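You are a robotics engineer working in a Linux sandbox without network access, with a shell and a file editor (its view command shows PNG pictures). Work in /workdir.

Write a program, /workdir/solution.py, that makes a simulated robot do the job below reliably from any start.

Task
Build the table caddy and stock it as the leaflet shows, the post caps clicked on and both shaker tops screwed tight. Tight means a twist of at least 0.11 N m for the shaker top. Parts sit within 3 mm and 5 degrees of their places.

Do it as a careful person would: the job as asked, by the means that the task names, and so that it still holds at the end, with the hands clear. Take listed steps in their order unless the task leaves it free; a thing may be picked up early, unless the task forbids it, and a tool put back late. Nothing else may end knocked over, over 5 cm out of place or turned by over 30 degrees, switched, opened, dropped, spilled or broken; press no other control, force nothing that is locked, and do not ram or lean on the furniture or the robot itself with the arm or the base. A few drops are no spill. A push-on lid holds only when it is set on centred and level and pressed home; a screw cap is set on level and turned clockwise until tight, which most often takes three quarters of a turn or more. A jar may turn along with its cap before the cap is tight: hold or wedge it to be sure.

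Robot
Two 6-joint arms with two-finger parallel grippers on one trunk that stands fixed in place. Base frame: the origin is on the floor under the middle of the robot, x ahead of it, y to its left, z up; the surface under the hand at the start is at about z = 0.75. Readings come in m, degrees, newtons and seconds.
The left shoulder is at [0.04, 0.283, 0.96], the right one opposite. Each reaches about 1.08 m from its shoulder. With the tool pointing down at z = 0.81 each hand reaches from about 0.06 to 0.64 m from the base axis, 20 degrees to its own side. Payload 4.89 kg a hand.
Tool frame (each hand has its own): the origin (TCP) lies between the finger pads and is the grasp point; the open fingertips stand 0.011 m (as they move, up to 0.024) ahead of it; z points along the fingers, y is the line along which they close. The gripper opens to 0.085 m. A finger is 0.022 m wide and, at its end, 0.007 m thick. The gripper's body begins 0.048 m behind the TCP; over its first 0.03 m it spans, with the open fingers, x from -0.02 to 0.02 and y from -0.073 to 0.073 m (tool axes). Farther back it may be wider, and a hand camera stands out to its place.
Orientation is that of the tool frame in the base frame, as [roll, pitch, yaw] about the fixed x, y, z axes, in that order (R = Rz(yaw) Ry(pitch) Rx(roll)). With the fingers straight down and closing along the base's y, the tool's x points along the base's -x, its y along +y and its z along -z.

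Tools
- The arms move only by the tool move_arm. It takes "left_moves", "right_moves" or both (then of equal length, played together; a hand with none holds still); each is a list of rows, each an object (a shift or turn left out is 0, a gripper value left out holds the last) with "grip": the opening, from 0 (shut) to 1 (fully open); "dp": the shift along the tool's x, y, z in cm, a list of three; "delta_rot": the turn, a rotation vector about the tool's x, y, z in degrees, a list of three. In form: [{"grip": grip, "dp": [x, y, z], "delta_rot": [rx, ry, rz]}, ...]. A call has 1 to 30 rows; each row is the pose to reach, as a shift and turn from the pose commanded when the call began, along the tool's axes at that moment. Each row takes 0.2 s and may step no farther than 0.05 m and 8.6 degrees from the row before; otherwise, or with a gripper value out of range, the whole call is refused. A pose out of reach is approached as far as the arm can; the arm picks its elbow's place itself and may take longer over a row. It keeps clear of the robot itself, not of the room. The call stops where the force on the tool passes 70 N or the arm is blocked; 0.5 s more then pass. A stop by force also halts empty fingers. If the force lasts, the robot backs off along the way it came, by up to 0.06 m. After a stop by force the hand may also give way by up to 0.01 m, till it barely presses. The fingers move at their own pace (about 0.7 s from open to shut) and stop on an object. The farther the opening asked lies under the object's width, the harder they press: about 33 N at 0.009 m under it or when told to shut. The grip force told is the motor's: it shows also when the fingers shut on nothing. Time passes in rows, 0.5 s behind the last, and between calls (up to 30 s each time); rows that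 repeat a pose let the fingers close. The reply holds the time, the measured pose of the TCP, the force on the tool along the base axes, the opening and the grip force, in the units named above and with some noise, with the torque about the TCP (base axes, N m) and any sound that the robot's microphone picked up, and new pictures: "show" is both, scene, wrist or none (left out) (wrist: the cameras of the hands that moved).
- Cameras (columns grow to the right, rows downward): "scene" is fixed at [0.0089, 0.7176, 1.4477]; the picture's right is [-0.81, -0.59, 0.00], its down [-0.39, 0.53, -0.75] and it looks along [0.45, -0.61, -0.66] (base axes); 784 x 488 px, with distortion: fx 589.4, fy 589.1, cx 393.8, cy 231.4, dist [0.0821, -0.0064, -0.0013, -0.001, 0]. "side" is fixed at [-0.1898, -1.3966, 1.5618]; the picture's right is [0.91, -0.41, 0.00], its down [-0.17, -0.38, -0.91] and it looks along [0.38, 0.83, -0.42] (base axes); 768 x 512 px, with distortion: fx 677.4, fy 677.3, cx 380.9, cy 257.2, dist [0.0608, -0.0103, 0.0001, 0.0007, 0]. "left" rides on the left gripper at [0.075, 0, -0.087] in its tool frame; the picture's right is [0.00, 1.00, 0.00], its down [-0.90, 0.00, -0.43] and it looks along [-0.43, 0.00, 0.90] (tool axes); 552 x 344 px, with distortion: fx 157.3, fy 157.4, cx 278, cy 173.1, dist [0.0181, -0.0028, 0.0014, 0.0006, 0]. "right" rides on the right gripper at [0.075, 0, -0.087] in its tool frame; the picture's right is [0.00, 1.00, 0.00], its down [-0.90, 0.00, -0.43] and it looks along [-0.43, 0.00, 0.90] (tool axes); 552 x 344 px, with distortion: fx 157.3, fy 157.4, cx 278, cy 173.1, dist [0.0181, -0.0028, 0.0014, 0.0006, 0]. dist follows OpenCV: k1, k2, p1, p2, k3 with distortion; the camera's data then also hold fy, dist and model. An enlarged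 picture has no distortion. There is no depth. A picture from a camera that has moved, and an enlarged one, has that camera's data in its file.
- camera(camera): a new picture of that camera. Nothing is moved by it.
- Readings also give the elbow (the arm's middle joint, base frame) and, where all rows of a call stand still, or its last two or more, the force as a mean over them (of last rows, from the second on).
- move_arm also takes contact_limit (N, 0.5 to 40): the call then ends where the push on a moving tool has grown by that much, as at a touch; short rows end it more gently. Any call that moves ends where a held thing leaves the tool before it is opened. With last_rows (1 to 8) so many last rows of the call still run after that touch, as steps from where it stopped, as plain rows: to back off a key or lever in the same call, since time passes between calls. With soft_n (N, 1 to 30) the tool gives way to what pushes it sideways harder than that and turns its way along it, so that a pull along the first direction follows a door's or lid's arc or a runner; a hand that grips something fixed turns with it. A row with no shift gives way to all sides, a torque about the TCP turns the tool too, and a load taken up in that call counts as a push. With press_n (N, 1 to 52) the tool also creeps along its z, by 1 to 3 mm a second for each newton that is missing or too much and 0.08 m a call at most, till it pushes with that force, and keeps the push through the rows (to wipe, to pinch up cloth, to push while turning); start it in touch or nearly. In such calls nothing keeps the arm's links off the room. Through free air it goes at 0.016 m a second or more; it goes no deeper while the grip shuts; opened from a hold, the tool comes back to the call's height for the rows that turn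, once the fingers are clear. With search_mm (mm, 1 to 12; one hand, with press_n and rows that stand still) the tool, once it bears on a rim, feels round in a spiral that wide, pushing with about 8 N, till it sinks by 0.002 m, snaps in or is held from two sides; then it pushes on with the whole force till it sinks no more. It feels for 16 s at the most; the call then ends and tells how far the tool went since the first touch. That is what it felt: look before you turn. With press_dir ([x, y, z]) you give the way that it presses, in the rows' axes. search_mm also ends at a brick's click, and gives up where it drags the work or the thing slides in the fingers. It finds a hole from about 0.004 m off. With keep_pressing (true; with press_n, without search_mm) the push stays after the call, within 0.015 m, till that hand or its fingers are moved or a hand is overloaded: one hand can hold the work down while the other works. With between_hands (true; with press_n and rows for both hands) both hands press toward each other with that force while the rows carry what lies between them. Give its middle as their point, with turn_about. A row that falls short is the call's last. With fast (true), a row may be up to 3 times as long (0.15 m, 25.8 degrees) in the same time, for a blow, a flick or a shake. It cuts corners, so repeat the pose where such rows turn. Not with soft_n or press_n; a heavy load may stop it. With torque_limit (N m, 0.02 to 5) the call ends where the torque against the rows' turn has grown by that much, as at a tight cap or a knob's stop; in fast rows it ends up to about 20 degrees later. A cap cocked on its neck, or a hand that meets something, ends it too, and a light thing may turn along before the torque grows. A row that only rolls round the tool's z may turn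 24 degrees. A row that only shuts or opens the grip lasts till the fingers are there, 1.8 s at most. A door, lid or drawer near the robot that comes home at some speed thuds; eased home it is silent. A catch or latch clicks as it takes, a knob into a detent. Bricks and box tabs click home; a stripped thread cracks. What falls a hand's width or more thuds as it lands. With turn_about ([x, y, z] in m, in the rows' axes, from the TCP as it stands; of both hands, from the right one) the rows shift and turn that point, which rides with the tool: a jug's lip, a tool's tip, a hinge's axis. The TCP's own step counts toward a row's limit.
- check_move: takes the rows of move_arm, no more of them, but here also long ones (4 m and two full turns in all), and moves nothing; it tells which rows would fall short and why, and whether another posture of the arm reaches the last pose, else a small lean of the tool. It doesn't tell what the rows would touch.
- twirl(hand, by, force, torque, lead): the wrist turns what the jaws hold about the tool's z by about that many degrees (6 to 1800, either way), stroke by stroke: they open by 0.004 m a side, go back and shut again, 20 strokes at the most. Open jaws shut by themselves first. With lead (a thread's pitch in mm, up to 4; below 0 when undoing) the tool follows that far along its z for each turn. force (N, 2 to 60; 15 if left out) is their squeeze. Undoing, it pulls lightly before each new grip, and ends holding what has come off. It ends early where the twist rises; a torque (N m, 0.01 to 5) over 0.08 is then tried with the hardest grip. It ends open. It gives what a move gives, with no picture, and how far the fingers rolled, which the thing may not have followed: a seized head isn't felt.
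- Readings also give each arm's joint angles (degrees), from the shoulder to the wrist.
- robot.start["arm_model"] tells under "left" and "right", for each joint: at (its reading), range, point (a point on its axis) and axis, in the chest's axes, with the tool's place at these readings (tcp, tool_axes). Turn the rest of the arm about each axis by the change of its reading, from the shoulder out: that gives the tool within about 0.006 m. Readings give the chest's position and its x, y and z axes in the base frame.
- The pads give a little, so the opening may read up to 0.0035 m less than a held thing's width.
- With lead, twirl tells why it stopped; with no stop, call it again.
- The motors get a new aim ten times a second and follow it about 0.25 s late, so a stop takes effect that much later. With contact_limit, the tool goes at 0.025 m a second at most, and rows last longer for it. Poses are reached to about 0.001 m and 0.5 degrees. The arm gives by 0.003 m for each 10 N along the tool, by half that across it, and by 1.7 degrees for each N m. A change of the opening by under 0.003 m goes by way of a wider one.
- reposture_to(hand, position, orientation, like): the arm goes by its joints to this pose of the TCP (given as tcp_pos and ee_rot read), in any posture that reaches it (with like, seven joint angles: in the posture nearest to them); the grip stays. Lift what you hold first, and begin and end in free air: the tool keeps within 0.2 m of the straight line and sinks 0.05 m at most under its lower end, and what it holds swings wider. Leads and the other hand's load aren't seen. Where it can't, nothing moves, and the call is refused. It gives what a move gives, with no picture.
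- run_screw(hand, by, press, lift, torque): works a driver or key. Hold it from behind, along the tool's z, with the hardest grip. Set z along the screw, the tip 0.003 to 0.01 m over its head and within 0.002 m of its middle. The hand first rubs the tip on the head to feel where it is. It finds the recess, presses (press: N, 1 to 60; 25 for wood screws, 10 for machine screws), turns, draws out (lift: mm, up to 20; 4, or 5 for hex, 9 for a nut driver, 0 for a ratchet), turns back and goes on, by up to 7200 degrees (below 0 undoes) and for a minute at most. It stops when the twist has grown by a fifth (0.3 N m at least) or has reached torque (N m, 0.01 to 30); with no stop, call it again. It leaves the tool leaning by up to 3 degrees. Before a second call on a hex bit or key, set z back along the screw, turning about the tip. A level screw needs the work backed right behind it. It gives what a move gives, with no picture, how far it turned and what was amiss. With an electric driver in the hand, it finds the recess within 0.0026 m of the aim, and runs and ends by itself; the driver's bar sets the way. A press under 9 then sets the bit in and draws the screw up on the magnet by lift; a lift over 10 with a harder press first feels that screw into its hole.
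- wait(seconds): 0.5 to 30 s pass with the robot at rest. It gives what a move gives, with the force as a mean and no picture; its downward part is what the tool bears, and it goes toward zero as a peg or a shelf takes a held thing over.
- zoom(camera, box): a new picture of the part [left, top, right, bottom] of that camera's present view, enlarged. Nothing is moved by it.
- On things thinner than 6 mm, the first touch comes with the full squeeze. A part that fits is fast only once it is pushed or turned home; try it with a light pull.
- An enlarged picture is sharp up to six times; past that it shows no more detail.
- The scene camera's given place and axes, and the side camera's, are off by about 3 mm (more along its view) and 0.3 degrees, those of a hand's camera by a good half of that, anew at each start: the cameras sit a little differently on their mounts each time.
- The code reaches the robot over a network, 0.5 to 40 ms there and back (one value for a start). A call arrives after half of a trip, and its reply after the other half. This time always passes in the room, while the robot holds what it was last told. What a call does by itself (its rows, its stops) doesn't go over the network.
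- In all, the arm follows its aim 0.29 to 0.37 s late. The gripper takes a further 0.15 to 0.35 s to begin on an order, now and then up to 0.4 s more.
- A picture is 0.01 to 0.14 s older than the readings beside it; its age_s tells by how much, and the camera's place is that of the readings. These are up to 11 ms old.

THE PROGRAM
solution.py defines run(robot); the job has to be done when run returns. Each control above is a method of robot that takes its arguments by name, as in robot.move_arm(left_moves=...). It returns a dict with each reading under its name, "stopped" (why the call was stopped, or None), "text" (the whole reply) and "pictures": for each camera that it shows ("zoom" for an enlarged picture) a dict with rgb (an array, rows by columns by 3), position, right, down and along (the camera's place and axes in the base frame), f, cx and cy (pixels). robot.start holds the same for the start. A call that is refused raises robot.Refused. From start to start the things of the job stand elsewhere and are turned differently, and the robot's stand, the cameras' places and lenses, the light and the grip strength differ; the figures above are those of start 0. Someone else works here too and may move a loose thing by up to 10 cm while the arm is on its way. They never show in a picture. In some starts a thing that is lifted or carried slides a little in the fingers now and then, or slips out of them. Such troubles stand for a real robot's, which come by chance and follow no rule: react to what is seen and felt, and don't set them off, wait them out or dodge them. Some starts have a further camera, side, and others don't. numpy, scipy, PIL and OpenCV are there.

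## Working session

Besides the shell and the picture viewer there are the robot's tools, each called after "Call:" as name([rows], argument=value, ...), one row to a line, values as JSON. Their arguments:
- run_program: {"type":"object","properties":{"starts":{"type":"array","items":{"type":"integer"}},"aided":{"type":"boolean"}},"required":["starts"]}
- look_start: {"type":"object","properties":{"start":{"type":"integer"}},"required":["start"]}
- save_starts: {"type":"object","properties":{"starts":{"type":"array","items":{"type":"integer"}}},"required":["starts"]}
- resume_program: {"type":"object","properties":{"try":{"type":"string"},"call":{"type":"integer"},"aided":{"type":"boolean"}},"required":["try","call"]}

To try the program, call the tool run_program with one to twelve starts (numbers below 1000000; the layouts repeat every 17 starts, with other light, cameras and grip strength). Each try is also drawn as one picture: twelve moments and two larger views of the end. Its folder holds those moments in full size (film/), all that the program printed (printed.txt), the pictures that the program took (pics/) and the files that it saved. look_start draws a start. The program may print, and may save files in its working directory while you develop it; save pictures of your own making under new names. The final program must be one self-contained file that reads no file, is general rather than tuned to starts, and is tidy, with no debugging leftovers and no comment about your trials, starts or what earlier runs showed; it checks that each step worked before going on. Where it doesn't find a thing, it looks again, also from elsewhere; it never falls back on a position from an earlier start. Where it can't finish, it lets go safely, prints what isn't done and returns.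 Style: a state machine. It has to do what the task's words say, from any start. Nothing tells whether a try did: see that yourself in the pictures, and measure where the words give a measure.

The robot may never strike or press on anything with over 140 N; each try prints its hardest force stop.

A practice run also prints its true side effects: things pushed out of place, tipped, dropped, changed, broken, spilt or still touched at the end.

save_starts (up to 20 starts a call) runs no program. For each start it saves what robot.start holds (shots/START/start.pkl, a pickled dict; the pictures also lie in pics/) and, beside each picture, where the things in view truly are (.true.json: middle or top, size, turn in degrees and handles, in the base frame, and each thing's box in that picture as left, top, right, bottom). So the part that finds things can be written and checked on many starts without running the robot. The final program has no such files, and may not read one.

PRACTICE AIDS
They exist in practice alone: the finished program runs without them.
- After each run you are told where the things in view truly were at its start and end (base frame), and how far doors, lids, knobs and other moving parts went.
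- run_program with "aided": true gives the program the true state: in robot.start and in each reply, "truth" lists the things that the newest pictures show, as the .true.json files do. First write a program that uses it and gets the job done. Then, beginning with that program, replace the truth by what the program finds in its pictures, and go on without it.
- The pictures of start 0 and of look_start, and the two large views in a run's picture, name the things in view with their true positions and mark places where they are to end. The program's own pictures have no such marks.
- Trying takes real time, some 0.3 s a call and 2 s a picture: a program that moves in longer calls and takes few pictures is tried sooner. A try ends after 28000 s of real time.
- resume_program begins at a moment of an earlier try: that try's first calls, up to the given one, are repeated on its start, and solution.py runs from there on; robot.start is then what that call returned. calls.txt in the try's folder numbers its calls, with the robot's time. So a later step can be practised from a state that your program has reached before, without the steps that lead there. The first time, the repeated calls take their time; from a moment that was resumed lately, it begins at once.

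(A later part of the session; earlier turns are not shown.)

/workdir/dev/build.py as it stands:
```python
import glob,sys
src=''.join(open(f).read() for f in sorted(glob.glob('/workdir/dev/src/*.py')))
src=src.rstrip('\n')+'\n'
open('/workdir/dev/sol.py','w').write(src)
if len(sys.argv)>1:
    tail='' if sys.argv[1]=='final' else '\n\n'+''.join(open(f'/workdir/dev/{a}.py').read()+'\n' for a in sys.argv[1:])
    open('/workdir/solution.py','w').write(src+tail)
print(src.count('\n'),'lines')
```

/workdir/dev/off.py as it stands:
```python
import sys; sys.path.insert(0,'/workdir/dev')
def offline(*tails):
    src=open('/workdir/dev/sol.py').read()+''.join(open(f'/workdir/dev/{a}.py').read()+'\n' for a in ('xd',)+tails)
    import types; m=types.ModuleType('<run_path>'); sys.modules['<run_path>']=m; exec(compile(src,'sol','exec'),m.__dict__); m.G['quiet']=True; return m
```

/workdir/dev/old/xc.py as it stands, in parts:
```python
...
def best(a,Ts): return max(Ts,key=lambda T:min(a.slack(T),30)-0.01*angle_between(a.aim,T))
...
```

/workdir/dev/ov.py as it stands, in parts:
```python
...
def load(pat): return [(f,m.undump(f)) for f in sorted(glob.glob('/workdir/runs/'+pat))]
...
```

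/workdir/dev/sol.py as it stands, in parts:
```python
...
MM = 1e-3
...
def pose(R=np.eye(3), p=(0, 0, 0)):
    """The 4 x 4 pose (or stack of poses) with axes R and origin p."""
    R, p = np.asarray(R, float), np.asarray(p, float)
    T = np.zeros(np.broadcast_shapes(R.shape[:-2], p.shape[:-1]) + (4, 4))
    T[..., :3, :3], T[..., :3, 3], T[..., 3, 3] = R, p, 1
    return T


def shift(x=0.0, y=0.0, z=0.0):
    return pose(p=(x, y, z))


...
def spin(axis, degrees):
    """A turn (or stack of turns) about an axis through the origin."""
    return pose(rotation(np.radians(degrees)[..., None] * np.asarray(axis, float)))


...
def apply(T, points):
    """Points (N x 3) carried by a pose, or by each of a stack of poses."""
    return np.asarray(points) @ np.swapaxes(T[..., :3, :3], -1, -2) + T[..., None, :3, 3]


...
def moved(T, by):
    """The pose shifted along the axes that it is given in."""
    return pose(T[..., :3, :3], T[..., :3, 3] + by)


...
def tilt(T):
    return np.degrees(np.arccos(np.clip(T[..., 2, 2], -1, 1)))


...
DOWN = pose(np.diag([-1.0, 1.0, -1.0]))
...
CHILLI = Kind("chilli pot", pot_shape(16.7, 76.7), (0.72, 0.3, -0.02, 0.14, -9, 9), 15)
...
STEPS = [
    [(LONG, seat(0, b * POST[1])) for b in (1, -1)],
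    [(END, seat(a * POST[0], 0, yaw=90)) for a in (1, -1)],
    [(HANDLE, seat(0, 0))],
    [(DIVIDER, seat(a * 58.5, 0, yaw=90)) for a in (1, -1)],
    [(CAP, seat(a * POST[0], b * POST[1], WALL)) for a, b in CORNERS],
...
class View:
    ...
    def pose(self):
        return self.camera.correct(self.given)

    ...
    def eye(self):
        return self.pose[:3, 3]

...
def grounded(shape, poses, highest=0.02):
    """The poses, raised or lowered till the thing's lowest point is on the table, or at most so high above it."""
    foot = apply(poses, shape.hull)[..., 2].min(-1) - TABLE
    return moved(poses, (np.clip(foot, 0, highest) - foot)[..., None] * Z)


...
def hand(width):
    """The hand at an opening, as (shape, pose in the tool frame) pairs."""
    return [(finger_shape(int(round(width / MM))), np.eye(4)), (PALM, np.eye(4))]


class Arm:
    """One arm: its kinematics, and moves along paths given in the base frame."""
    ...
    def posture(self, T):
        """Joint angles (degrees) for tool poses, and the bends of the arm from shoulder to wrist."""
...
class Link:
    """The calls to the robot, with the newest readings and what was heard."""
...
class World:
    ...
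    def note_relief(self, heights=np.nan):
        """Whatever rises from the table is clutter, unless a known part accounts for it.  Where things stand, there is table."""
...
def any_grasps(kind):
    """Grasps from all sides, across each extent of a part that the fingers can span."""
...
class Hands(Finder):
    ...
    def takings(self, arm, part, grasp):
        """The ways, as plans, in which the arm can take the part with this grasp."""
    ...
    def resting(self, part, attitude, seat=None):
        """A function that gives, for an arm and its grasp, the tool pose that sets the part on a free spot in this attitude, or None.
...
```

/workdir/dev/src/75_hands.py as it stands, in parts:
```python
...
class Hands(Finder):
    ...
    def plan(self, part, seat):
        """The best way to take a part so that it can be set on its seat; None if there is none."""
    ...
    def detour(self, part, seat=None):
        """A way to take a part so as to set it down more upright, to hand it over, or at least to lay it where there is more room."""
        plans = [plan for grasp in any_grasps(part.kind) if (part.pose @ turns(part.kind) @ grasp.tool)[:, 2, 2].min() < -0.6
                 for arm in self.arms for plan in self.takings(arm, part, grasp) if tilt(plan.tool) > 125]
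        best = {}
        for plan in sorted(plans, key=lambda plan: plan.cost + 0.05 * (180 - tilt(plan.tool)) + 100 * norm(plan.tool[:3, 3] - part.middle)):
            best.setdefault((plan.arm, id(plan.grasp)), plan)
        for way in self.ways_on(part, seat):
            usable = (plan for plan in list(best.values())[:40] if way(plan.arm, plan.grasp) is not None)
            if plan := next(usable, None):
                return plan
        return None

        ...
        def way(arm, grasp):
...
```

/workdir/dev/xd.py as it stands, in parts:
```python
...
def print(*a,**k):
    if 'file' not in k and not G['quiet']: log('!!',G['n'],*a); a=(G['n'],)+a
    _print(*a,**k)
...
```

```bash
cd /workdir; cat tmp/dbg6.py; cat tmp/dbg9.py; cat dev/xd.py; timeout 280 python3 tmp/dbg6.py "[(k,r,(.46,-.23)) for k in ('CAP','TOP') for r in (180,90)]"
```

```text
import sys,os; os.environ['SKIP']='4'; CASES=sys.argv[1]; sys.argv=['x','[0]']
src=open('/workdir/dev/fake.py').read()
src=src[:src.index('    import signal')]+'''
    job.parts.remove([p for p in job.parts if p.kind is CHILLI][0]); job.world.heights[:]=0; job.world.note_relief()
    for kn,rot,xy in eval(CASES):
        k=getattr(m,kn); step=[i for i,st in enumerate(STEPS) if any(kk is k for kk,_ in st)][0]
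        p=[p for p in job.parts if p.kind is k][-1]; old=p.pose; olds=p.seat; p.seat=None
        seat_=job.base.pose@(olds if olds is not None else [s for kk,s in STEPS[step] if kk is k][0])
        T=spin(Z,25)@spin(X,rot)@shift(*-k.shape.middle); p.pose=moved(grounded(k.shape,moved(T,(*xy,.75)),0),.008*Z)
        for it in range(4):
            t=time.time(); pl=job.plan(p,seat_)
            if pl: print(kn,rot,'direct %.1f'%pl.cost); break
            pl=job.detour(p,seat_)
            if not pl: print(kn,rot,'NO DETOUR %.1fs'%(time.time()-t)); break
            for i,w in enumerate(job.ways_on(p,seat_)):
                f=w(pl.arm,pl.grasp)
                if f is not None: break
            if isinstance(f,tuple): print(kn,rot,'handover %.1fs'%(time.time()-t),pl.arm.name); break
            p.pose=level(k.shape,f@inv(pl.grasp.tool)); print(kn,rot,'way',i,'%.1fs'%(time.time()-t),'tool tilt %.0f -> %.0f'%(tilt(pl.tool),tilt(f)),desc(p.pose),flush=True)
        p.pose=old; p.seat=olds
'''
exec(src)
import sys; sys.argv=['x',sys.argv[1]]
src=open('/workdir/dev/fake.py').read()
hook='''
_d=m.Hands.could_take
def ct(self,part,T,seat):
    r=_d(self,part,T,seat); print('CT',desc(T),r); return r
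m.Hands.could_take=ct
_p=m.Hands.put_down
def pd(self,arm,tool):
    print('CT put',arm.load.kind.name,desc(tool),desc(tool@arm.load.held)); _p(self,arm,tool)
m.Hands.put_down=pd
'''
exec(src.replace('for L in eval(',hook+'for L in eval('))
import pickle, time, glob, io, os, sys, gzip, traceback
np.set_printoptions(precision=2,suppress=True,linewidth=200)
def desc(T): return '(%.1f %.1f %.1f) yaw %.1f tilt %.1f'%(*(T[:3,3]*1000),heading(T),tilt(T))
def upright(x,y,z,yaw): return shift(x,y,z)@spin(Z,yaw)
def rel(A,B):
    D=inv(A)@B; return 'd=(%.1f %.1f %.1f) r=(%.1f %.1f %.1f)'%(*(D[:3,3]*1e3),*np.degrees(turn_between(np.eye(4),D)))
def fm(a): return 'F=%s M=%s w=%.1f'%(a.force,a.moment,a.width*1e3)
def said(L): return ' | '.join(s for s in L.readings['text'].split('\n') if not s.startswith(('left_','right_','clock','chest','left joints','right joints')))[:300]
G={'n':0,'t0':time.time(),'link':None,'quiet':False}
def log(*a):
    if G['quiet']: return print(*a)
    with open('log.txt','a') as f: print(*a,file=f)
_print=print
def print(*a,**k):
    if 'file' not in k and not G['quiet']: log('!!',G['n'],*a); a=(G['n'],)+a
    _print(*a,**k)
_call=Link.call
def call(self,name,**k):
    G['n']+=1; G['link']=self; r=_call(self,name,**k)
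    for s in r['text'].splitlines():
        if s.startswith('heard'): log('!! sound',G['n'],s)
    return r
Link.call=call
STATIC={k:v for k,v in globals().items() if isinstance(v,(Kind,Shape))}
STATIC.update({k+'.shape':v.shape for k,v in list(STATIC.items()) if isinstance(v,Kind)})
STATIC.update({'seat%d_%d'%(i,j):s for i,st in enumerate(STEPS) for j,(k,s) in enumerate(st)})
CLASSES={k:v for k,v in globals().items() if isinstance(v,type) and v.__module__==Kind.__module__}
def dump(path,obj,extra={}):
    ids={id(v):k for k,v in {**STATIC,**CLASSES}.items()}; ids.update(extra)
    class P(pickle.Pickler):
        def persistent_id(self,o):
            if isinstance(o,Shape) and id(o) not in ids: return ('finger',int(round(2e3*(o.solids[-8][0][1]-o.solids[-8][1][1]+.0)*1)) if False else [w for w in FING if FING[w] is o][0])
            return ids.get(id(o))
    os.makedirs(os.path.dirname(path),exist_ok=True)
    with gzip.open(path,'wb',1) as f: P(f).dump(obj)
FING={}
_fs=finger_shape
def finger_shape(w): FING[w]=_fs(w); return FING[w]
def undump(path,robot=None):
    G['dir']=os.path.dirname(os.path.dirname(path))
    class U(pickle.Unpickler):
        def persistent_load(self,k): return finger_shape(k[1]) if isinstance(k,tuple) else {'robot':robot,'none':None,**STATIC,**CLASSES}[k]
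    return U(gzip.open(path,'rb')).load()
_vi=View.__init__
def vi(self,*a,**k): _vi(self,*a,**k); self.n=G['n']-G.get('n0',0)*0
View.__init__=vi
View.__getstate__=lambda self:{k:v for k,v in self.__dict__.items() if k not in('rgb','tone','hues','grain','_maps')}
PICS={}
def picfile(v):
    import json
    if G['dir'] not in PICS:
        fs=glob.glob(G['dir']+'/pics/*zoom.json'); js=[json.load(open(f)) for f in fs]
        PICS[G['dir']]=(fs,np.array([[*np.array(j['position'])*1e3,j['f'],j['cx'],j['cy'],int(os.path.basename(f).split('_')[0])*1e-3] for j,f in zip(js,fs)]))
    fs,K=PICS[G['dir']]; v.file=fs[np.abs(K-[*v.given[:3,3]*1e3,v.focal,*v.centre,v.n*1e-3]).sum(1).argmin()][:-4]+'png'; return v.file
def vs(self,d):
    from PIL import Image
    self.__dict__.update(d); self._maps={}; self.rgb=np.array(Image.open(picfile(self)).convert('RGB'))
    self.tone=cv2.GaussianBlur(np.sqrt(self.rgb.astype(np.float32)+8),(0,0),0.8)
View.__setstate__=vs
_play=Arm.play
def play(self,poses,width=None,**o):
    want=poses[-1]; L=self.link; ok='exc'
    try: ok=_play(self,poses,width,**o); return ok
    finally: log('   ',G['n'],'%.1f'%L.readings['clock'],self.name[0],len(poses),'' if width is None else 'w%.0f'%(width*1e3),' '.join('%s=%.3g'%(k[:7],v) for k,v in o.items()),ok,(self.tcp[:3,3]*1e3).round(1),'err',((self.tcp-want)[:3,3]*1e3).round(1),np.degrees(turn_between(want,self.tcp)).round(1),fm(self),said(L)[:140])
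Arm.play=play
def kname(sh): return [k for k,v in STATIC.items() if v is sh][0][:-6]
def recorded(name):
    f=globals()[name]
    def g(*a,**k):
        r=f(*a,**k); who=sys._getframe(1).f_code.co_name
        if who in('study','still_there','refit_base','refit_load','examine','turn_back','calibrate'):
            sh=a[0].shape if isinstance(a[0],Kind) else a[0]; T=a[1][0] if np.ndim(a[1])==3 else a[1]; G['k']=G.get('k',0)+1
            log(' >',G['n'],who,kname(sh),'sup %.2f n %d'%(r.support,r.count),rel(T,r.pose),desc(r.pose),'col %.2f'%colouring(a[0],r.pose,a[2]) if name=='identify' else '')
            if not G['quiet']: dump('./rec/%04d_%s_%s_%d.pkl'%(G['n'],who,kname(sh),G['k']),(name,a,k,r))
        return r
    globals()[name]=g
for name in('fit','best_fit','identify'): recorded(name)
_detect=detect
def detect(kind,*a):
    r=_detect(kind,*a); log(' > detect',kind.name,' '.join('%.2f(%.0f %.0f t%.0f)'%(s,*at(T,kind.shape.middle)[:2]*1e3,tilt(T)) for s,T in r[:6]))
    if not G['quiet']: G['k']=G.get('k',0)+1; dump('./rec/%04d_detect_%s_%d.pkl'%(G['n'],kname(kind.shape),G['k']),('detect',(kind,a[0],a[1].astype(np.float16),*a[2:]),{},r))
    return r
def staged(name):
    f=getattr(Job,name)
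    def g(self):
        L=self.link; log('==',G['n'],name,'%.0fs'%L.readings['clock'],'real %.0f cpu %.0f'%(time.time()-G['t0'],time.process_time()),self.part.kind.name if self.part else '')
        if G['n'] and not G['quiet']:
            L.readings.pop('pictures',None); L.readings.pop('truth',None)
            dump('./ck/%04d_%s_%.1f.pkl'%(G['n'],name,L.readings['clock']),(self,name,G['n']),{id(L.robot):'robot',id(self.world.room):'none',id(self.world.clutter):'none'})
        return f(self)
    setattr(Job,name,g)
for name in 'survey count choose take carry fit screw inspect adjust recover stop'.split(): staged(name)
_seize=Hands.seize
def seize(self,plan,part):
    log(' > seize',part.kind.name,plan.arm.name,'cost %.1f open %.0f'%(plan.cost,plan.opening*1e3),'tool',desc(plan.tool),'grasp',desc(plan.grasp.tool)); return _seize(self,plan,part)
Hands.seize=seize
def restore(path,robot=None):
    job,name,n=undump(path,robot); job.world.__dict__.setdefault('table',np.zeros(GRID.shape[:2],bool)); job.world.__dict__.setdefault('wanted',None); job.world.note_relief(); G['n']=n
    for a in job.arms:
        if np.ndim(a.doubt)==0: a.doubt=Arm.SCATTER
    job.__dict__.pop('askew',None); job.__dict__.setdefault('slack_tops',0); job.__dict__.setdefault('capped',[])
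    for p in job.parts: p.pose=trued(p.pose)
    return job,name
def run(robot):
    if robot.start['clock']>1:
        want=open('/workdir/dev/resume.txt').read().split()
        path=[f for w in want for f in glob.glob('/workdir/runs/%s*/ck/%04d_%s*_%.1f.pkl'%(w.split(':')[0],int(w.split(':')[1]),w.split(':')[2],robot.start['clock']))][0]
        job,name=restore(path,robot); _print('resume',path)
        def first():
            del job.survey; return getattr(job,name)
        job.survey=first
    else: job=Job(robot)
    try: job.run()
    finally:
        b=job.base.pose
        log('END %.0fs real %.0f cpu %.0f'%(job.link.readings['clock'],time.time()-G['t0'],time.process_time()),'base',desc(b))
        for p in job.parts:
            if p.seat is not None: log('  final',p.kind.name,rel(b@p.seat,p.pose))
CAP 180 way 1 3.6s tool tilt 135 -> 135 (632.0 0.7 762.0) yaw -147.3 tilt 90.0
CAP 180 way 1 5.3s tool tilt 180 -> 180 (638.3 11.6 761.9) yaw 142.5 tilt 90.0
CAP 180 way 1 4.1s tool tilt 180 -> 180 (638.3 4.4 762.0) yaw -103.1 tilt 90.0
CAP 180 way 1 4.2s tool tilt 180 -> 180 (638.3 4.4 762.0) yaw -103.1 tilt 90.0
CAP 90 direct 4.8
TOP 180 way 1 3.5s tool tilt 135 -> 135 (640.0 3.8 767.4) yaw 30.9 tilt 90.0
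TOP 180 way 1 5.3s tool tilt 180 -> 180 (635.9 4.9 767.4) yaw 171.1 tilt 90.0
TOP 180 way 1 4.6s tool tilt 180 -> 180 (635.9 4.9 767.4) yaw 171.1 tilt 90.0
TOP 180 way 1 4.4s tool tilt 180 -> 180 (635.9 4.9 767.4) yaw 171.1 tilt 90.0
TOP 90 way 1 3.8s tool tilt 180 -> 180 (635.3 5.3 767.4) yaw -170.0 tilt 90.0
TOP 90 way 1 4.2s tool tilt 180 -> 180 (635.3 5.3 767.4) yaw -170.0 tilt 90.0
TOP 90 way 1 4.3s tool tilt 180 -> 180 (635.3 5.3 767.4) yaw -170.0 tilt 90.0
TOP 90 way 1 4.2s tool tilt 180 -> 180 (635.3 5.3 767.4) yaw -170.0 tilt 90.0
```

```bash
cd /workdir; cat > tmp/dbg10.py <<'EOF'
import sys,os; os.environ['SKIP']='4'; sys.argv=['x','[0]']
src=open('/workdir/dev/fake.py').read()
src=src[:src.index('    import signal')]+'''
    job.parts.remove([p for p in job.parts if p.kind is CHILLI][0]); job.world.heights[:]=0; job.world.note_relief()
    for kn in ('CAP','TOP'):
        k=getattr(m,kn); step=[i for i,st in enumerate(STEPS) if any(kk is k for kk,_ in st)][0]
        p=[p for p in job.parts if p.kind is k][-1]; old=p.pose; olds=p.seat; p.seat=None
        seat_=job.base.pose@(olds if olds is not None else [s for kk,s in STEPS[step] if kk is k][0])
        T=spin(Z,25)@spin(X,90)@shift(*-k.shape.middle); p.pose=moved(grounded(k.shape,moved(T,(.46,-.23,.75)),0),.008*Z)
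        rest=shift(*-k.shape.middle); rest=moved(rest,-apply(rest,k.shape.hull)[:,2].min()*Z)
        w=job.resting(p,np.eye(4),seat_); w0=job.resting(p,np.eye(4))
        for g in any_grasps(k):
            tl=tilt(rest@g.tool)
            if tl<=120: continue
            drop=2.5*MM-apply(rest@g.tool,hand(g.width+.008)[0][0].hull)[:,2].min()
            tk=[(a.name,round(tilt(pl.tool))) for a in job.arms for pl in job.takings(a,p,g)]
            print(kn,'tilt %.0f drop %.1f'%(tl,drop*1e3),tk[:4],[w(a,g) is not None for a in job.arms] if tk else '',[w0(a,g) is not None for a in job.arms] if tk else '')
        p.pose=old; p.seat=olds
'''
exec(src)
EOF
timeout 280 python3 tmp/dbg10.py
```

```text
CAP tilt 180 drop -2.2 []  
CAP tilt 180 drop -2.2 []  
CAP tilt 180 drop 0.5 []  
CAP tilt 180 drop 0.5 []  
CAP tilt 157 drop 1.9 []  
CAP tilt 157 drop 1.9 [('right', 112)] [True, True] [True, True]
CAP tilt 157 drop 4.4 []  
CAP tilt 157 drop 4.4 [('right', 112)] [True, True] [True, True]
CAP tilt 135 drop 5.3 [('right', 135)] [True, True] [True, True]
CAP tilt 135 drop 5.3 [('right', 135)] [True, True] [True, True]
CAP tilt 135 drop 7.3 [('right', 135)] [False, False] [False, False]
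CAP tilt 135 drop 7.3 [('right', 135)] [False, False] [False, False]
CAP tilt 135 drop 5.3 [('right', 135)] [True, True] [True, True]
CAP tilt 135 drop 5.3 [('right', 135)] [True, True] [True, True]
CAP tilt 135 drop 7.3 [('right', 135)] [False, False] [False, False]
CAP tilt 135 drop 7.3 [('right', 135)] [False, False] [False, False]
CAP tilt 157 drop 1.9 [('right', 112)] [True, True] [True, True]
CAP tilt 157 drop 1.9 []  
CAP tilt 157 drop 4.4 [('right', 112)] [True, True] [True, True]
CAP tilt 157 drop 4.4 []  
TOP tilt 180 drop -3.8 []  
TOP tilt 180 drop -3.8 []  
TOP tilt 180 drop -1.1 []  
TOP tilt 180 drop -1.1 []  
TOP tilt 157 drop 0.4 []  
TOP tilt 157 drop 0.4 [('right', 112), ('right', 112), ('right', 112)] [True, True] [True, True]
TOP tilt 157 drop 2.9 []  
TOP tilt 157 drop 2.9 [('right', 112), ('right', 112), ('right', 112)] [True, True] [True, True]
TOP tilt 135 drop 3.9 [('right', 133), ('right', 135), ('right', 133)] [True, True] [True, True]
TOP tilt 135 drop 3.9 [('right', 133), ('right', 135), ('right', 133)] [True, True] [True, True]
TOP tilt 135 drop 5.8 [('right', 133), ('right', 135), ('right', 133)] [True, True] [True, True]
TOP tilt 135 drop 5.8 [('right', 133), ('right', 135), ('right', 133)] [True, True] [True, True]
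TOP tilt 135 drop 3.9 [('right', 133), ('right', 135), ('right', 133)] [True, True] [True, True]
TOP tilt 135 drop 3.9 [('right', 133), ('right', 135), ('right', 133)] [True, True] [True, True]
TOP tilt 135 drop 5.8 [('right', 133), ('right', 135), ('right', 133)] [True, True] [True, True]
TOP tilt 135 drop 5.8 [('right', 133), ('right', 135), ('right', 133)] [True, True] [True, True]
TOP tilt 157 drop 0.4 [('right', 112), ('right', 112), ('right', 112)] [True, True] [True, True]
TOP tilt 157 drop 0.4 []  
TOP tilt 157 drop 2.9 [('right', 112), ('right', 112), ('right', 112)] [True, True] [True, True]
TOP tilt 157 drop 2.9 []  
```

```bash
cd /workdir; python3 - <<'EOF'
import sys; sys.path.insert(0,'dev'); from ed import *
sub('75_hands.py','''            usable = (plan for plan in list(best.values())[:40] if way(plan.arm, plan.grasp) is not None)
            if plan := next(usable, None):
                return plan
''','''            for plan in best.values():
                if way(plan.arm, plan.grasp) is not None:
                    return plan
''')
EOF
python3 dev/build.py; timeout 280 python3 tmp/dbg6.py "[(k,r,(.46,-.23)) for k in ('CAP','TOP') for r in (180,90)]" & SKIP=4 timeout 280 python3 dev/fake.py "[16]" | tail -5; wait
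```

```text
2177 lines
CAP 180 way 1 3.6s tool tilt 135 -> 135 (632.0 0.7 762.0) yaw -147.3 tilt 90.0
CAP 180 way 0 5.4s tool tilt 135 -> 135 (632.0 8.0 757.9) yaw 90.0 tilt 0.0
CAP 180 direct 2.8
CAP 90 direct 4.8
TOP 180 way 1 3.2s tool tilt 135 -> 135 (640.0 3.8 767.4) yaw 30.9 tilt 90.0
TOP 180 way 0 4.8s tool tilt 135 -> 135 (640.0 12.0 757.9) yaw -90.0 tilt 0.0
TOP 180 direct 2.8
TOP 90 way 0 4.3s tool tilt 135 -> 135 (640.0 12.0 757.9) yaw 90.0 tilt 0.0
TOP 90 direct 2.8
   SLACK right -1.0 (349.8 -64.0 835.8) yaw 0.0 tilt 135.0
   SLACK right -1.0 (344.0 -64.5 865.7) yaw 0.9 tilt 141.7
   SLACK right -1.0 (338.2 -65.0 895.8) yaw 0.8 tilt 148.3
The caddy is built and stocked.
16 napk:l1 post:r3 post:r3 post:r3 post:r3 post:l5 salt:r4 chil:r4 pepp:l4 toot:r4 shak:r5 arc120 shak:r4 arc120 suga:l5 napk:r5 | 495s sim, 90 zooms, 56 cpu
```

```bash
cd /workdir; python3 dev/build.py xd
```

```text
2177 lines
```

Call:
run_program(starts=[35,38,41])

```text
start 35: the program ran to its end; ended at 655 s after 716 calls; force stops 0; side effects: pressed on wall left with the arm or base; picture: runs/043_start35/film.png
truly, at the start (base frame, m): caddy base middle [0.389, -0.007, 0.791], turned 13.0 degrees; handle board middle [0.426, 0.42, 0.833], turned 8.0 degrees; long board middle [0.432, 0.38, 0.785], turned 8.0 degrees; end board middle [0.377, 0.285, 0.785], turned 8.0 degrees; cross divider middle [0.383, 0.243, 0.785], turned 8.0 degrees; long board middle [0.438, 0.338, 0.785], turned 8.0 degrees; end board middle [0.512, 0.305, 0.785], turned 8.0 degrees; cross divider middle [0.518, 0.262, 0.785], turned 8.0 degrees; salt pot middle [0.409, 0.165, 0.789], turned 55.0 degrees; pepper pot middle [0.385, -0.339, 0.797], turned 8.0 degrees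; chilli pot middle [0.375, -0.147, 0.797], turned 77.0 degrees; toothpick pot middle [0.475, -0.322, 0.798], turned 77.0 degrees; sugar sachet carton middle [0.453, -0.195, 0.792], turned -90.0 degrees; cream napkin wad middle [0.525, -0.195, 0.81], turned -90.0 degrees; post cap middle [0.266, -0.134, 0.757], turned -67.0 degrees; post cap middle [0.271, -0.365, 0.757], turned 45.0 degrees
truly, at the end (base frame, m): caddy base middle [0.389, -0.007, 0.791], turned 13.0 degrees; handle board middle [0.426, 0.42, 0.833], turned 8.0 degrees; long board middle [0.432, 0.38, 0.785], turned 8.0 degrees; end board middle [0.377, 0.285, 0.785], turned 8.0 degrees; cross divider middle [0.383, 0.243, 0.785], turned 8.0 degrees; long board middle [0.438, 0.338, 0.785], turned 8.0 degrees; end board middle [0.512, 0.305, 0.785], turned 8.0 degrees; cross divider middle [0.518, 0.262, 0.785], turned 8.0 degrees; salt pot middle [0.409, 0.165, 0.789], turned 55.0 degrees; pepper pot middle [0.385, -0.339, 0.797], turned 8.0 degrees; chilli pot middle [0.375, -0.147, 0.797], turned 77.0 degrees; toothpick pot middle [0.475, -0.322, 0.798], turned 77.0 degrees; sugar sachet carton middle [0.453, -0.195, 0.792], turned -90.0 degrees; cream napkin wad middle [0.525, -0.195, 0.81], turned -90.0 degrees; post cap middle [0.266, -0.134, 0.757], turned -67.0 degrees; post cap middle [0.271, -0.365, 0.757], turned 45.0 degrees
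20 Trouble: the left arm was stopped on its way.
43 Trouble: the left arm was stopped on its way.
67 Trouble: the left arm was stopped on its way.
90 Trouble: the left arm was stopped on its way.
114 Trouble: the left arm was stopped on its way.
137 Trouble: the left arm was stopped on its way.
161 Trouble: the left arm was stopped on its way.
185 Trouble: the left arm was stopped on its way.
209 Trouble: the left arm was stopped on its way.
233 Trouble: the left arm was stopped on its way.
257 Trouble: the left arm was stopped on its way.
281 Trouble: the left arm was stopped on its way.
305 Trouble: the left arm was stopped on its way.
329 Trouble: the left arm was stopped on its way.
353 Trouble: the left arm was stopped on its way.
377 Trouble: the left arm was stopped on its way.
401 Trouble: the left arm was stopped on its way.
425 Trouble: the left arm was stopped on its way.
449 Trouble: the left arm was stopped on its way.
473 Trouble: the left arm was stopped on its way.
497 Trouble: the left arm was stopped on its way.
521 Trouble: the left arm was stopped on its way.
545 Trouble: the left arm was stopped on its way.
569 Trouble: the left arm was stopped on its way.
593 Trouble: the left arm was stopped on its way.
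617 Trouble: the left arm was stopped on its way.
641 Trouble: the left arm was stopped on its way.
665 Trouble: the left arm was stopped on its way.
689 Trouble: the left arm was stopped on its way.
713 Trouble: the left arm was stopped on its way.
716 Not done: a long board is not fitted; a long board is not fitted; a end board is not fitted; a end board is not fitted; a handle is not fitted; a divider is not fitted; a divider is not fitted; a post cap is not fitted; a post cap is not fitted; a post cap is not fitted; a post cap is not fitted; a salt pot is not fitted; a chilli pot is not fitted; a pepper pot is not fitted; a toothpick pot is not fitted; a shaker top is not fitted; a shaker top is not fitted; a sugar carton is not fitted; a napkin wad is not fitted.

start 38: the program ran to its end; ended at 1357 s after 853 calls; force stops 0; side effects: none; picture: runs/043_start38/film.png
truly, at the start (base frame, m): caddy base middle [0.613, 0.084, 0.791], turned 90.0 degrees; handle board middle [0.52, 0.448, 0.833], turned 0.0 degrees; long board middle [0.52, 0.408, 0.785], turned 0.0 degrees; end board middle [0.452, 0.322, 0.785], turned 0.0 degrees; cross divider middle [0.452, 0.279, 0.785], turned 0.0 degrees; long board middle [0.52, 0.365, 0.785], turned 0.0 degrees; end board middle [0.588, 0.322, 0.785], turned 0.0 degrees; cross divider middle [0.588, 0.279, 0.785], turned 0.0 degrees; salt pot middle [0.461, -0.035, 0.789], turned 73.0 degrees; pepper pot middle [0.523, -0.175, 0.797], turned 144.0 degrees; chilli pot middle [0.64, -0.258, 0.797], turned -146.0 degrees; toothpick pot middle [0.415, -0.42, 0.79], turned -155.0 degrees; sugar sachet carton middle [0.435, 0.073, 0.784], turned 14.0 degrees; cream napkin wad middle [0.625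, -0.145, 0.81], turned -90.0 degrees; post cap middle [0.455, 0.186, 0.757], turned 159.0 degrees; post cap middle [0.386, -0.008, 0.757], turned -24.0 degrees
truly, at the end (base frame, m): caddy base middle [0.614, 0.084, 0.791], turned 90.0 degrees; handle board middle [0.615, 0.085, 0.843], turned -90.0 degrees; long board middle [0.559, 0.083, 0.795], turned -90.0 degrees; end board middle [0.615, -0.03, 0.795], turned 0.0 degrees; cross divider middle [0.615, 0.026, 0.796], turned -2.0 degrees; long board middle [0.669, 0.085, 0.795], turned -90.0 degrees; end board middle [0.614, 0.198, 0.795], turned 0.0 degrees; cross divider middle [0.614, 0.143, 0.795], turned 0.0 degrees; salt pot middle [0.588, 0.169, 0.807], turned 0.0 degrees; pepper pot middle [0.588, 0.0, 0.807], turned 90.0 degrees; chilli pot middle [0.639, 0.169, 0.807], turned -90.0 degrees; toothpick pot middle [0.64, 0.0, 0.808], turned 1.0 degrees; sugar sachet carton middle [0.587, 0.085, 0.802], turned 90.0 degrees; cream napkin wad middle [0.64, 0.083, 0.82], turned -90.0 degrees; post cap middle [0.668, 0.199, 0.831], turned -167.0 degrees; post cap middle [0.669, -0.029, 0.831], turned 4.0 degrees
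470 Trouble: the post cap slipped out of the fingers.
853 The caddy is built and stocked.

start 41: the program ran to its end; ended at 650 s after 712 calls; force stops 0; side effects: none; picture: runs/043_start41/film.png
truly, at the start (base frame, m): caddy base middle [0.522, 0.089, 0.791], turned 4.0 degrees; handle board middle [0.51, 0.414, 0.833], turned 10.0 degrees; long board middle [0.517, 0.374, 0.785], turned 10.0 degrees; end board middle [0.464, 0.278, 0.785], turned 10.0 degrees; cross divider middle [0.472, 0.235, 0.785], turned 10.0 degrees; long board middle [0.524, 0.332, 0.785], turned 10.0 degrees; end board middle [0.599, 0.301, 0.785], turned 10.0 degrees; cross divider middle [0.606, 0.258, 0.785], turned 10.0 degrees; salt pot middle [0.567, -0.203, 0.797], turned -2.0 degrees; pepper pot middle [0.441, -0.164, 0.797], turned 72.0 degrees; chilli pot middle [0.419, -0.493, 0.789], turned -73.0 degrees; toothpick pot middle [0.604, -0.375, 0.798], turned 5.0 degrees; sugar sachet carton middle [0.511, -0.082, 0.784], turned -170.0 degrees; cream napkin wad middle [0.625, -0.195, 0.81], turned -90.0 degrees; post cap middle [0.429, -0.096, 0.757], turned -90.0 degrees; post cap middle [0.642, -0.029, 0.757], turned 123.0 degrees
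truly, at the end (base frame, m): caddy base middle [0.522, 0.089, 0.791], turned 4.0 degrees; handle board middle [0.51, 0.414, 0.833], turned 10.0 degrees; long board middle [0.517, 0.374, 0.785], turned 10.0 degrees; end board middle [0.464, 0.278, 0.785], turned 10.0 degrees; cross divider middle [0.472, 0.235, 0.785], turned 10.0 degrees; long board middle [0.524, 0.332, 0.785], turned 10.0 degrees; end board middle [0.599, 0.301, 0.785], turned 10.0 degrees; cross divider middle [0.606, 0.258, 0.785], turned 10.0 degrees; salt pot middle [0.567, -0.203, 0.797], turned -2.0 degrees; pepper pot middle [0.441, -0.164, 0.797], turned 72.0 degrees; chilli pot middle [0.419, -0.493, 0.789], turned -73.0 degrees; toothpick pot middle [0.604, -0.375, 0.798], turned 5.0 degrees; sugar sachet carton middle [0.511, -0.082, 0.784], turned -170.0 degrees; cream napkin wad middle [0.625, -0.195, 0.81], turned -90.0 degrees; post cap middle [0.429, -0.096, 0.757], turned -90.0 degrees; post cap middle [0.642, -0.029, 0.757], turned 123.0 degrees
20 Trouble: the left arm was stopped on its way.
44 Trouble: the left arm was stopped on its way.
67 Trouble: the left arm was stopped on its way.
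91 Trouble: the left arm was stopped on its way.
114 Trouble: the left arm was stopped on its way.
138 Trouble: the left arm was stopped on its way.
161 Trouble: the left arm was stopped on its way.
185 Trouble: the left arm was stopped on its way.
208 Trouble: the left arm was stopped on its way.
232 Trouble: the left arm was stopped on its way.
255 Trouble: the left arm was stopped on its way.
279 Trouble: the left arm was stopped on its way.
303 Trouble: the left arm was stopped on its way.
326 Trouble: the left arm was stopped on its way.
350 Trouble: the left arm was stopped on its way.
374 Trouble: the left arm was stopped on its way.
398 Trouble: the left arm was stopped on its way.
422 Trouble: the left arm was stopped on its way.
446 Trouble: the left arm was stopped on its way.
470 Trouble: the left arm was stopped on its way.
494 Trouble: the left arm was stopped on its way.
518 Trouble: the left arm was stopped on its way.
542 Trouble: the left arm was stopped on its way.
566 Trouble: the left arm was stopped on its way.
590 Trouble: the left arm was stopped on its way.
614 Trouble: the left arm was stopped on its way.
638 Trouble: the left arm was stopped on its way.
662 Trouble: the left arm was stopped on its way.
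685 Trouble: the left arm was stopped on its way.
709 Trouble: the left arm was stopped on its way.
712 Not done: a long board is not fitted; a long board is not fitted; a end board is not fitted; a end board is not fitted; a handle is not fitted; a divider is not fitted; a divider is not fitted; a post cap is not fitted; a post cap is not fitted; a post cap is not fitted; a post cap is not fitted; a salt pot is not fitted; a chilli pot is not fitted; a pepper pot is not fitted; a toothpick pot is not fitted; a shaker top is not fitted; a shaker top is not fitted; a sugar carton is not fitted; a napkin wad is not fitted.
```

```bash
cd /workdir; head -26 runs/043_start35/log.txt | cut -c1-260; echo; sed -n 12,26p runs/043_start41/log.txt | cut -c1-260
```

```text
== 0 survey 0s real 1 cpu 1 
    1 2.0 l 4   True [ 663.6  150.2 1119.8] err [ 0.8  1.  -0.2] [0. 0. 0.] F=[-1.3  0.3 -0.3] M=[-0.01  0.   -0.06] w=85.3 
    2 3.4 r 4   True [ 673.7 -417.4 1119.8] err [ 0.1  1.2 -0.2] [0. 0. 0.] F=[ 0.2 -0.4  0.6] M=[-0.04  0.02 -0.04] w=85.2 
    3 5.6 r 8   True [ 381.4 -548.8 1098.8] err [ 1.4  1.2 -1.2] [ 0.3 -0.3  0.1] F=[ 0.7 -0.8  0.6] M=[ 0.01 -0.06  0.  ] w=85.2 
    4 9.1 l 14   True [ 529.7   75.  1153.3] err [-0.3  0.   0.3] [ 0.2 -0.2 -0. ] F=[-0.3 -1.  -0.2] M=[-0.02  0.01 -0.01] w=85.3 
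    6 10.5 l 4   True [ 528.3  155.  1153.4] err [-1.7  0.   0.4] [ 0.1 -0.2 -0.1] F=[-0.1 -1.1 -0.2] M=[-0.04  0.02 -0.03] w=85.3 
    8 11.9 l 4   True [ 529.7  234.5 1152.4] err [-0.3 -0.5 -0.6] [ 0.1 -0.2 -0.1] F=[ 0.4  0.2 -0.7] M=[0.02 0.02 0.  ] w=85.3 
    10 13.4 l 4   True [ 530.2  313.9 1150.2] err [ 0.2 -1.1 -2.8] [ 0.1 -0.2 -0.1] F=[-0.2  0.7 -0.5] M=[ 0.02 -0.02 -0.03] w=85.3 
    12 14.8 l 4   True [ 532.3  396.  1149.8] err [ 2.3  1.  -3.2] [ 0.1 -0.2 -0.1] F=[ 0.3 -0.5  0.4] M=[0.02 0.   0.01] w=85.3 
    14 16.2 l 4   True [ 531.2  476.3 1152.9] err [ 1.2  1.3 -0.1] [ 0.1 -0.2 -0.1] F=[-1.1  0.2  0.6] M=[-0.03  0.01 -0.02] w=85.3 
    16 17.7 l 4   True [ 530.4  557.  1152.6] err [ 0.4  2.  -0.4] [ 0.   0.3 -0.1] F=[-0.2  0.1  0.3] M=[ 0.01 -0.03 -0.01] w=85.3 
    18 19.1 l 4   True [ 529.9  634.8 1154.7] err [-0.1 -0.2  1.7] [ 0.   0.3 -0.1] F=[0.4 0.6 0.1] M=[-0.01 -0.01 -0.01] w=85.3 
    20 20.1 l 4   False [ 529.9  663.  1154.1] err [ -0.1 -52.    1.1] [ 0.1  0.1 -0.3] F=[ 0.2  1.  -0.4] M=[-0.03  0.01  0.  ] w=85.3 the left forearm leant on something, up to 78 N | hardest press of base, trunk or arm so far: 42 N | stops so far: 1 | stopp
!! 20 Trouble: the left arm was stopped on its way.
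== 20 recover 20s real 34 cpu 2 
    21 20.9 l 1 w85  True [ 529.7  663.  1154. ] err [-0.2  0.  -0.1] [0.  0.1 0. ] F=[ 0.   0.5 -0.2] M=[ 0.01  0.01 -0.01] w=85.3 the left forearm leant on something, up to 19 N | hardest press of base, trunk or arm so far: 42 N | stops so far: 1
    22 22.0 l 2   True [ 529.7  663.  1154. ] err [-0.2  0.  -0.1] [0.  0.1 0. ] F=[ 0.9 -1.2  0. ] M=[ 0.03 -0.01 -0.01] w=85.3 the left forearm leant on something, up to 19 N | hardest press of base, trunk or arm so far: 42 N | stops so far: 1
    23 22.9 r 1 w85  True [ 381.7 -549.2 1098.8] err [ 1.6  0.7 -0.9] [0.3 0.  0.1] F=[ 0.  -0.8 -0.5] M=[ 0.   -0.03 -0.03] w=85.2 the left forearm leant on something, up to 19 N | hardest press of base, trunk or arm so far: 42 N | stops so far: 1
    24 23.9 r 2   True [ 381.7 -549.2 1098.7] err [ 1.6  0.7 -1. ] [0.3 0.  0.1] F=[ 0.5  0.6 -1.4] M=[ 0.    0.04 -0.01] w=85.2 the left forearm leant on something, up to 19 N | hardest press of base, trunk or arm so far: 42 N | stops so far: 1
== 24 survey 24s real 39 cpu 2 
    25 24.9 l 2   True [ 529.7  663.  1154. ] err [-0.2  0.  -0.1] [0.  0.1 0. ] F=[0.1 0.4 0. ] M=[0.01 0.02 0.  ] w=85.3 the left forearm leant on something, up to 19 N | hardest press of base, trunk or arm so far: 42 N | stops so far: 1
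    26 26.1 r 2   True [ 381.2 -549.  1118.7] err [ 1.1  0.9 -1.3] [0.3 0.  0.1] F=[ 0.7  1.  -0.6] M=[-0.01 -0.02  0.02] w=85.2 the left forearm leant on something, up to 19 N | hardest press of base, trunk or arm so far: 42 N | stops so far: 1
    27 29.9 l 16   True [ 532.3   74.6 1153. ] err [ 2.3 -0.4  0. ] [-0.   0.4  0.2] F=[ 0.8  0.  -0.9] M=[0.02 0.02 0.  ] w=85.3 the left forearm leant on something, up to 19 N | hardest press of base, trunk or arm so far: 42 N | stops so far: 1
    29 31.3 l 4   True [ 528.8  155.5 1152.4] err [-1.2  0.5 -0.6] [-0.1 -0.1 -0.3] F=[ 0.  -1.4  0.3] M=[ 0.03 -0.01  0.01] w=85.3 hardest press of base, trunk or arm so far: 42 N | stops so far: 1
    31 32.8 l 4   True [ 529.6  235.7 1151.5] err [-0.4  0.7 -1.5] [-0.1 -0.1 -0.3] F=[-0.3 -0.2  0.4] M=[0.   0.01 0.01] w=85.3 hardest press of base, trunk or arm so far: 42 N | stops so far: 1
    33 34.2 l 4   True [ 529.7  318.5 1151.9] err [-0.3  3.5 -1.1] [-0.1 -0.1 -0.3] F=[ 0.3 -0.4  0.9] M=[-0.04  0.01  0.02] w=85.3 hardest press of base, trunk or arm so far: 42 N | stops so far: 1

    18 19.3 l 4   True [ 529.6  635.4 1156.6] err [-0.4  0.4  3.6] [ 0.  -0.3  0.2] F=[ 0.9 -0.1  0.5] M=[-0.02  0.02  0.01] w=85.2 
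    20 20.3 l 4   False [ 530.3  663.5 1156.3] err [  0.3 -51.5   3.3] [ 0.1 -0.3  0.1] F=[-0.6  0.5 -0.4] M=[-0.03  0.01  0.02] w=85.2 the left forearm leant on something, up to 91 N | hardest press of base, trunk or arm so far: 49 N | stops so far: 1 | stopp
!! 20 Trouble: the left arm was stopped on its way.
== 20 recover 20s real 31 cpu 2 
    21 21.1 l 1 w85  True [ 530.2  663.6 1156.1] err [-0.1  0.1 -0.2] [0. 0. 0.] F=[ 0.  -0.3  0.1] M=[ 0.   -0.02  0.05] w=85.2 the left forearm leant on something, up to 13 N | hardest press of base, trunk or arm so far: 49 N | stops so far: 1
    22 22.1 l 2   True [ 530.2  663.6 1156.1] err [-0.1  0.1 -0.2] [-0.  0. -0.] F=[ 0.   0.2 -0.2] M=[ 0.    0.03 -0.02] w=85.2 the left forearm leant on something, up to 12 N | hardest press of base, trunk or arm so far: 49 N | stops so far: 1
    23 22.9 r 1 w85  True [ 378.1 -550.1 1099.2] err [-1.6 -0.2 -0.4] [ 0.2 -0.1  0.2] F=[ 0.  -1.  -0.1] M=[ 0.   -0.03 -0.01] w=85.3 the left forearm leant on something, up to 12 N | hardest press of base, trunk or arm so far: 49 N | stops so far: 1
    24 23.9 r 2   True [ 378.1 -550.1 1099.2] err [-1.6 -0.2 -0.4] [ 0.2 -0.1  0.2] F=[-0.2  0.5 -0.9] M=[-0.04  0.    0.01] w=85.3 the left forearm leant on something, up to 12 N | hardest press of base, trunk or arm so far: 49 N | stops so far: 1
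== 24 survey 24s real 36 cpu 2 
    25 24.9 l 2   True [ 530.2  663.6 1156.1] err [-0.1  0.1 -0.2] [-0.  0. -0.] F=[-0.3 -0.4  0.5] M=[-0.02  0.   -0.02] w=85.2 the left forearm leant on something, up to 12 N | hardest press of base, trunk or arm so far: 49 N | stops so far: 1
    26 26.0 r 2   True [ 376.9 -549.8 1121. ] err [-2.8  0.1  1. ] [ 0.2 -0.1  0.1] F=[-0.4 -0.1 -0.1] M=[ 0.03 -0.02 -0.01] w=85.3 the left forearm leant on something, up to 12 N | hardest press of base, trunk or arm so far: 49 N | stops so far: 1
    27 26.9 r 1   True [ 378.4 -550.9 1099.5] err [-1.6 -0.9 -0.5] [ 0.3 -0.1  0.2] F=[ 0.2 -0.3  0.3] M=[ 0.03 -0.05  0.03] w=85.3 the left forearm leant on something, up to 12 N | hardest press of base, trunk or arm so far: 49 N | stops so far: 1
    28 30.7 l 16   True [ 527.2   76.3 1152. ] err [-2.8  1.3 -1. ] [-0.2  0.  -0.4] F=[ 0.4 -0.7 -0.2] M=[0.02 0.01 0.03] w=85.2 the left forearm leant on something, up to 11 N | hardest press of base, trunk or arm so far: 49 N | stops so far: 1
    30 32.1 l 4   True [ 532.4  154.8 1152.8] err [ 2.4 -0.2 -0.2] [-0.2  0.1 -0. ] F=[-0.1 -0.1  0.5] M=[0.01 0.02 0.  ] w=85.2 hardest press of base, trunk or arm so far: 49 N | stops so far: 1
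    32 33.5 l 4   True [ 530.6  235.1 1153.8] err [0.6 0.1 0.8] [-0.2 -0.  -0. ] F=[-0.6  0.6 -0.2] M=[-0.01  0.03  0.01] w=85.2 hardest press of base, trunk or arm so far: 49 N | stops so far: 1
```

View /workdir/runs/043_start35/film.png

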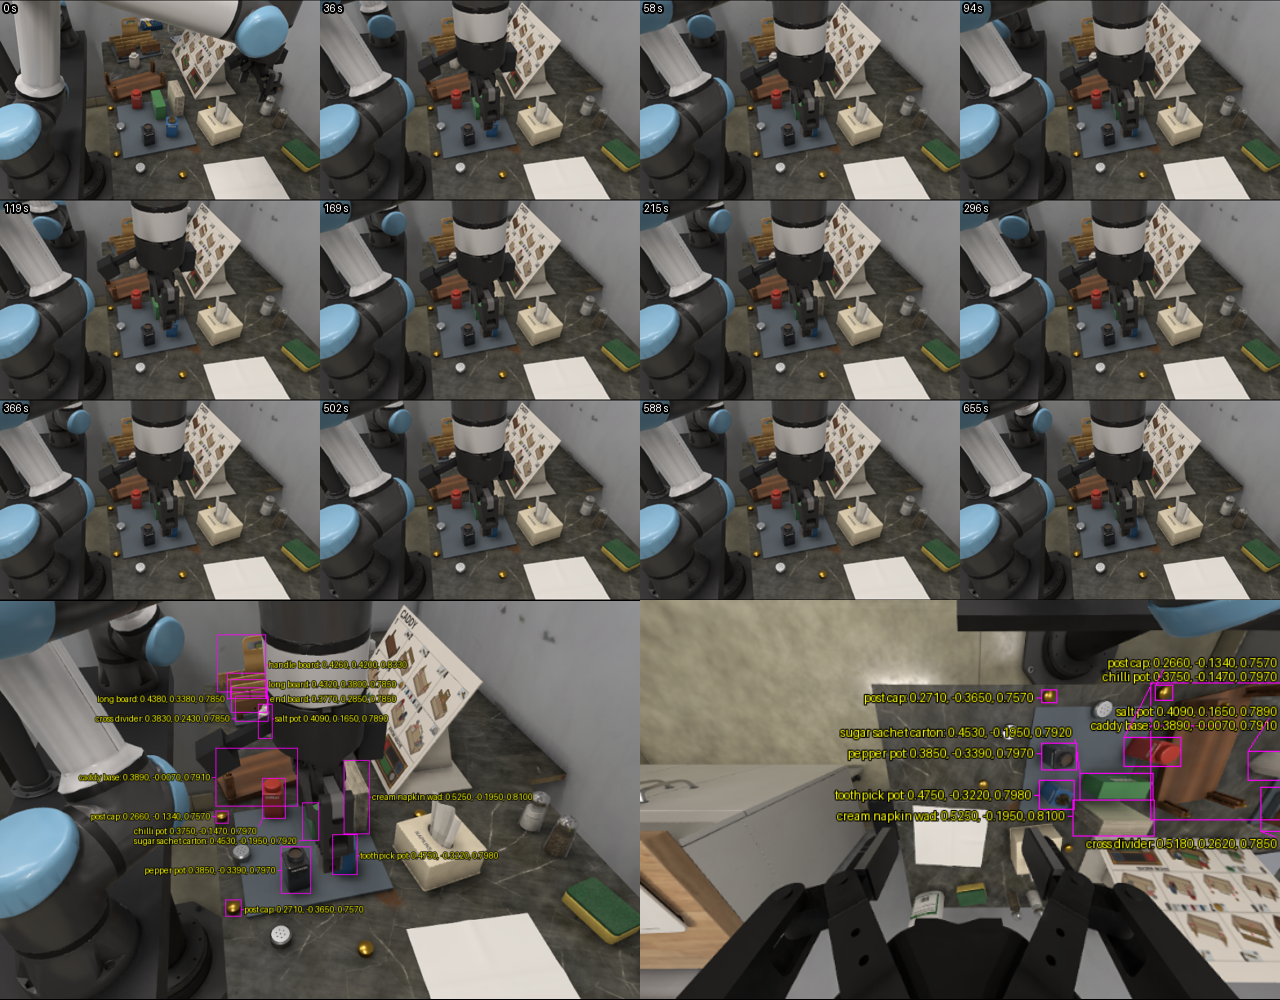

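```bash
cd /workdir; ls shots | tr '\n' ' '; ls shots/1 shots/1/pics; cat > tmp/w1.py <<'EOF'
import sys,pickle; sys.path.insert(0,'dev')
from sol import *
np.set_printoptions(precision=3,suppress=True,linewidth=200)
s=pickle.load(open('shots/1/start.pkl','rb'))
class R: start=s
L=Link(R); a=Arm(L,'left')
T=moved(spin(Z,90)@DOWN,(.53,.663,1.154))
print(a.posture(T)); print(a.posture(a.parking)); print(s['arm_model']['left'])
EOF
python3 tmp/w1.py; grep -h "leant" runs/043_start35/log.txt | head -1; cat runs/043_start35/calls.txt | sed -n 18,22p | cut -c1-400
```

```text
0 1 10 11 12 13 14 15 16 2 3 4 5 6 7 8 9 shots/1:
pics
start.pkl

shots/1/pics:
000_left.json
000_left.png
000_left.true.json
000_right.json
000_right.png
000_right.true.json
000_scene.json
000_scene.png
000_scene.true.json
000_side.json
000_side.png
000_side.true.json
(array([-41.997,   2.715,  85.604,  88.319,  90.   ,  48.003]), array([[0.15 , 0.32 , 0.96 ],
       [0.164, 0.334, 1.385],
       [0.075, 0.433, 1.385],
       [0.366, 0.696, 1.396],
       [0.456, 0.596, 1.396],
       [0.53 , 0.663, 1.396]]))
(array([-44.915, -24.093, 114.964,  90.871,  90.   , -44.915]), array([[ 0.154,  0.325,  0.96 ],
       [ 0.032,  0.203,  1.348],
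       [-0.063,  0.298,  1.348],
       [ 0.215,  0.574,  1.342],
       [ 0.309,  0.479,  1.342],
       [ 0.38 ,  0.55 ,  1.342]]))
{'at': [16.29, 7.56, 0.0, 92.1, 99.68, 89.99, 16.3], 'range': [[-170.0, 170.0], [-95.0, 112.0], [0.0, 0.0], [2.0, 164.0], [-66.0, 273.0], [-170.0, 170.0], [-175.0, 175.0]], 'point': [[0.06, 0.42, 0.0], [0.0213, 0.2875, 0.0], [0.0213, 0.2875, 0.0], [0.1117, 0.3976, 0.4213], [0.4826, 0.2892, 0.3555], [0.447, 0.1673, 0.3555], [0.543, 0.1392, 0.2556]], 'axis': [[0.0, 0.0, -1.0], [0.2806, 0.9598, 0.0], [0.0, 0.0, 0.0], [0.2806, 0.9598, 0.0], [-0.2806, -0.9598, 0.0], [0.9598, -0.2806, 0.0003], [-0.0003, 0.0003, 1.0]], 'slides': [False, False, False, False, False, False, False], 'tcp': [0.543, 0.1391, 0.1135], 'tool_axes': [[-1.0, -0.0002, -0.0003], [-0.0002, 1.0, -0.0003], [0.0003, -0.0003, -1.0]]}
    20 20.1 l 4   False [ 529.9  663.  1154.1] err [ -0.1 -52.    1.1] [ 0.1  0.1 -0.3] F=[ 0.2  1.  -0.4] M=[-0.03  0.01  0.  ] w=85.3 the left forearm leant on something, up to 78 N | hardest press of base, trunk or arm so far: 42 N | stops so far: 1 | stopped in row 3 (lef
18 19.1 s move_arm
19 19.1 s zoom
20 20.1 s move_arm
21 20.9 s move_arm
22 22.0 s move_arm
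```

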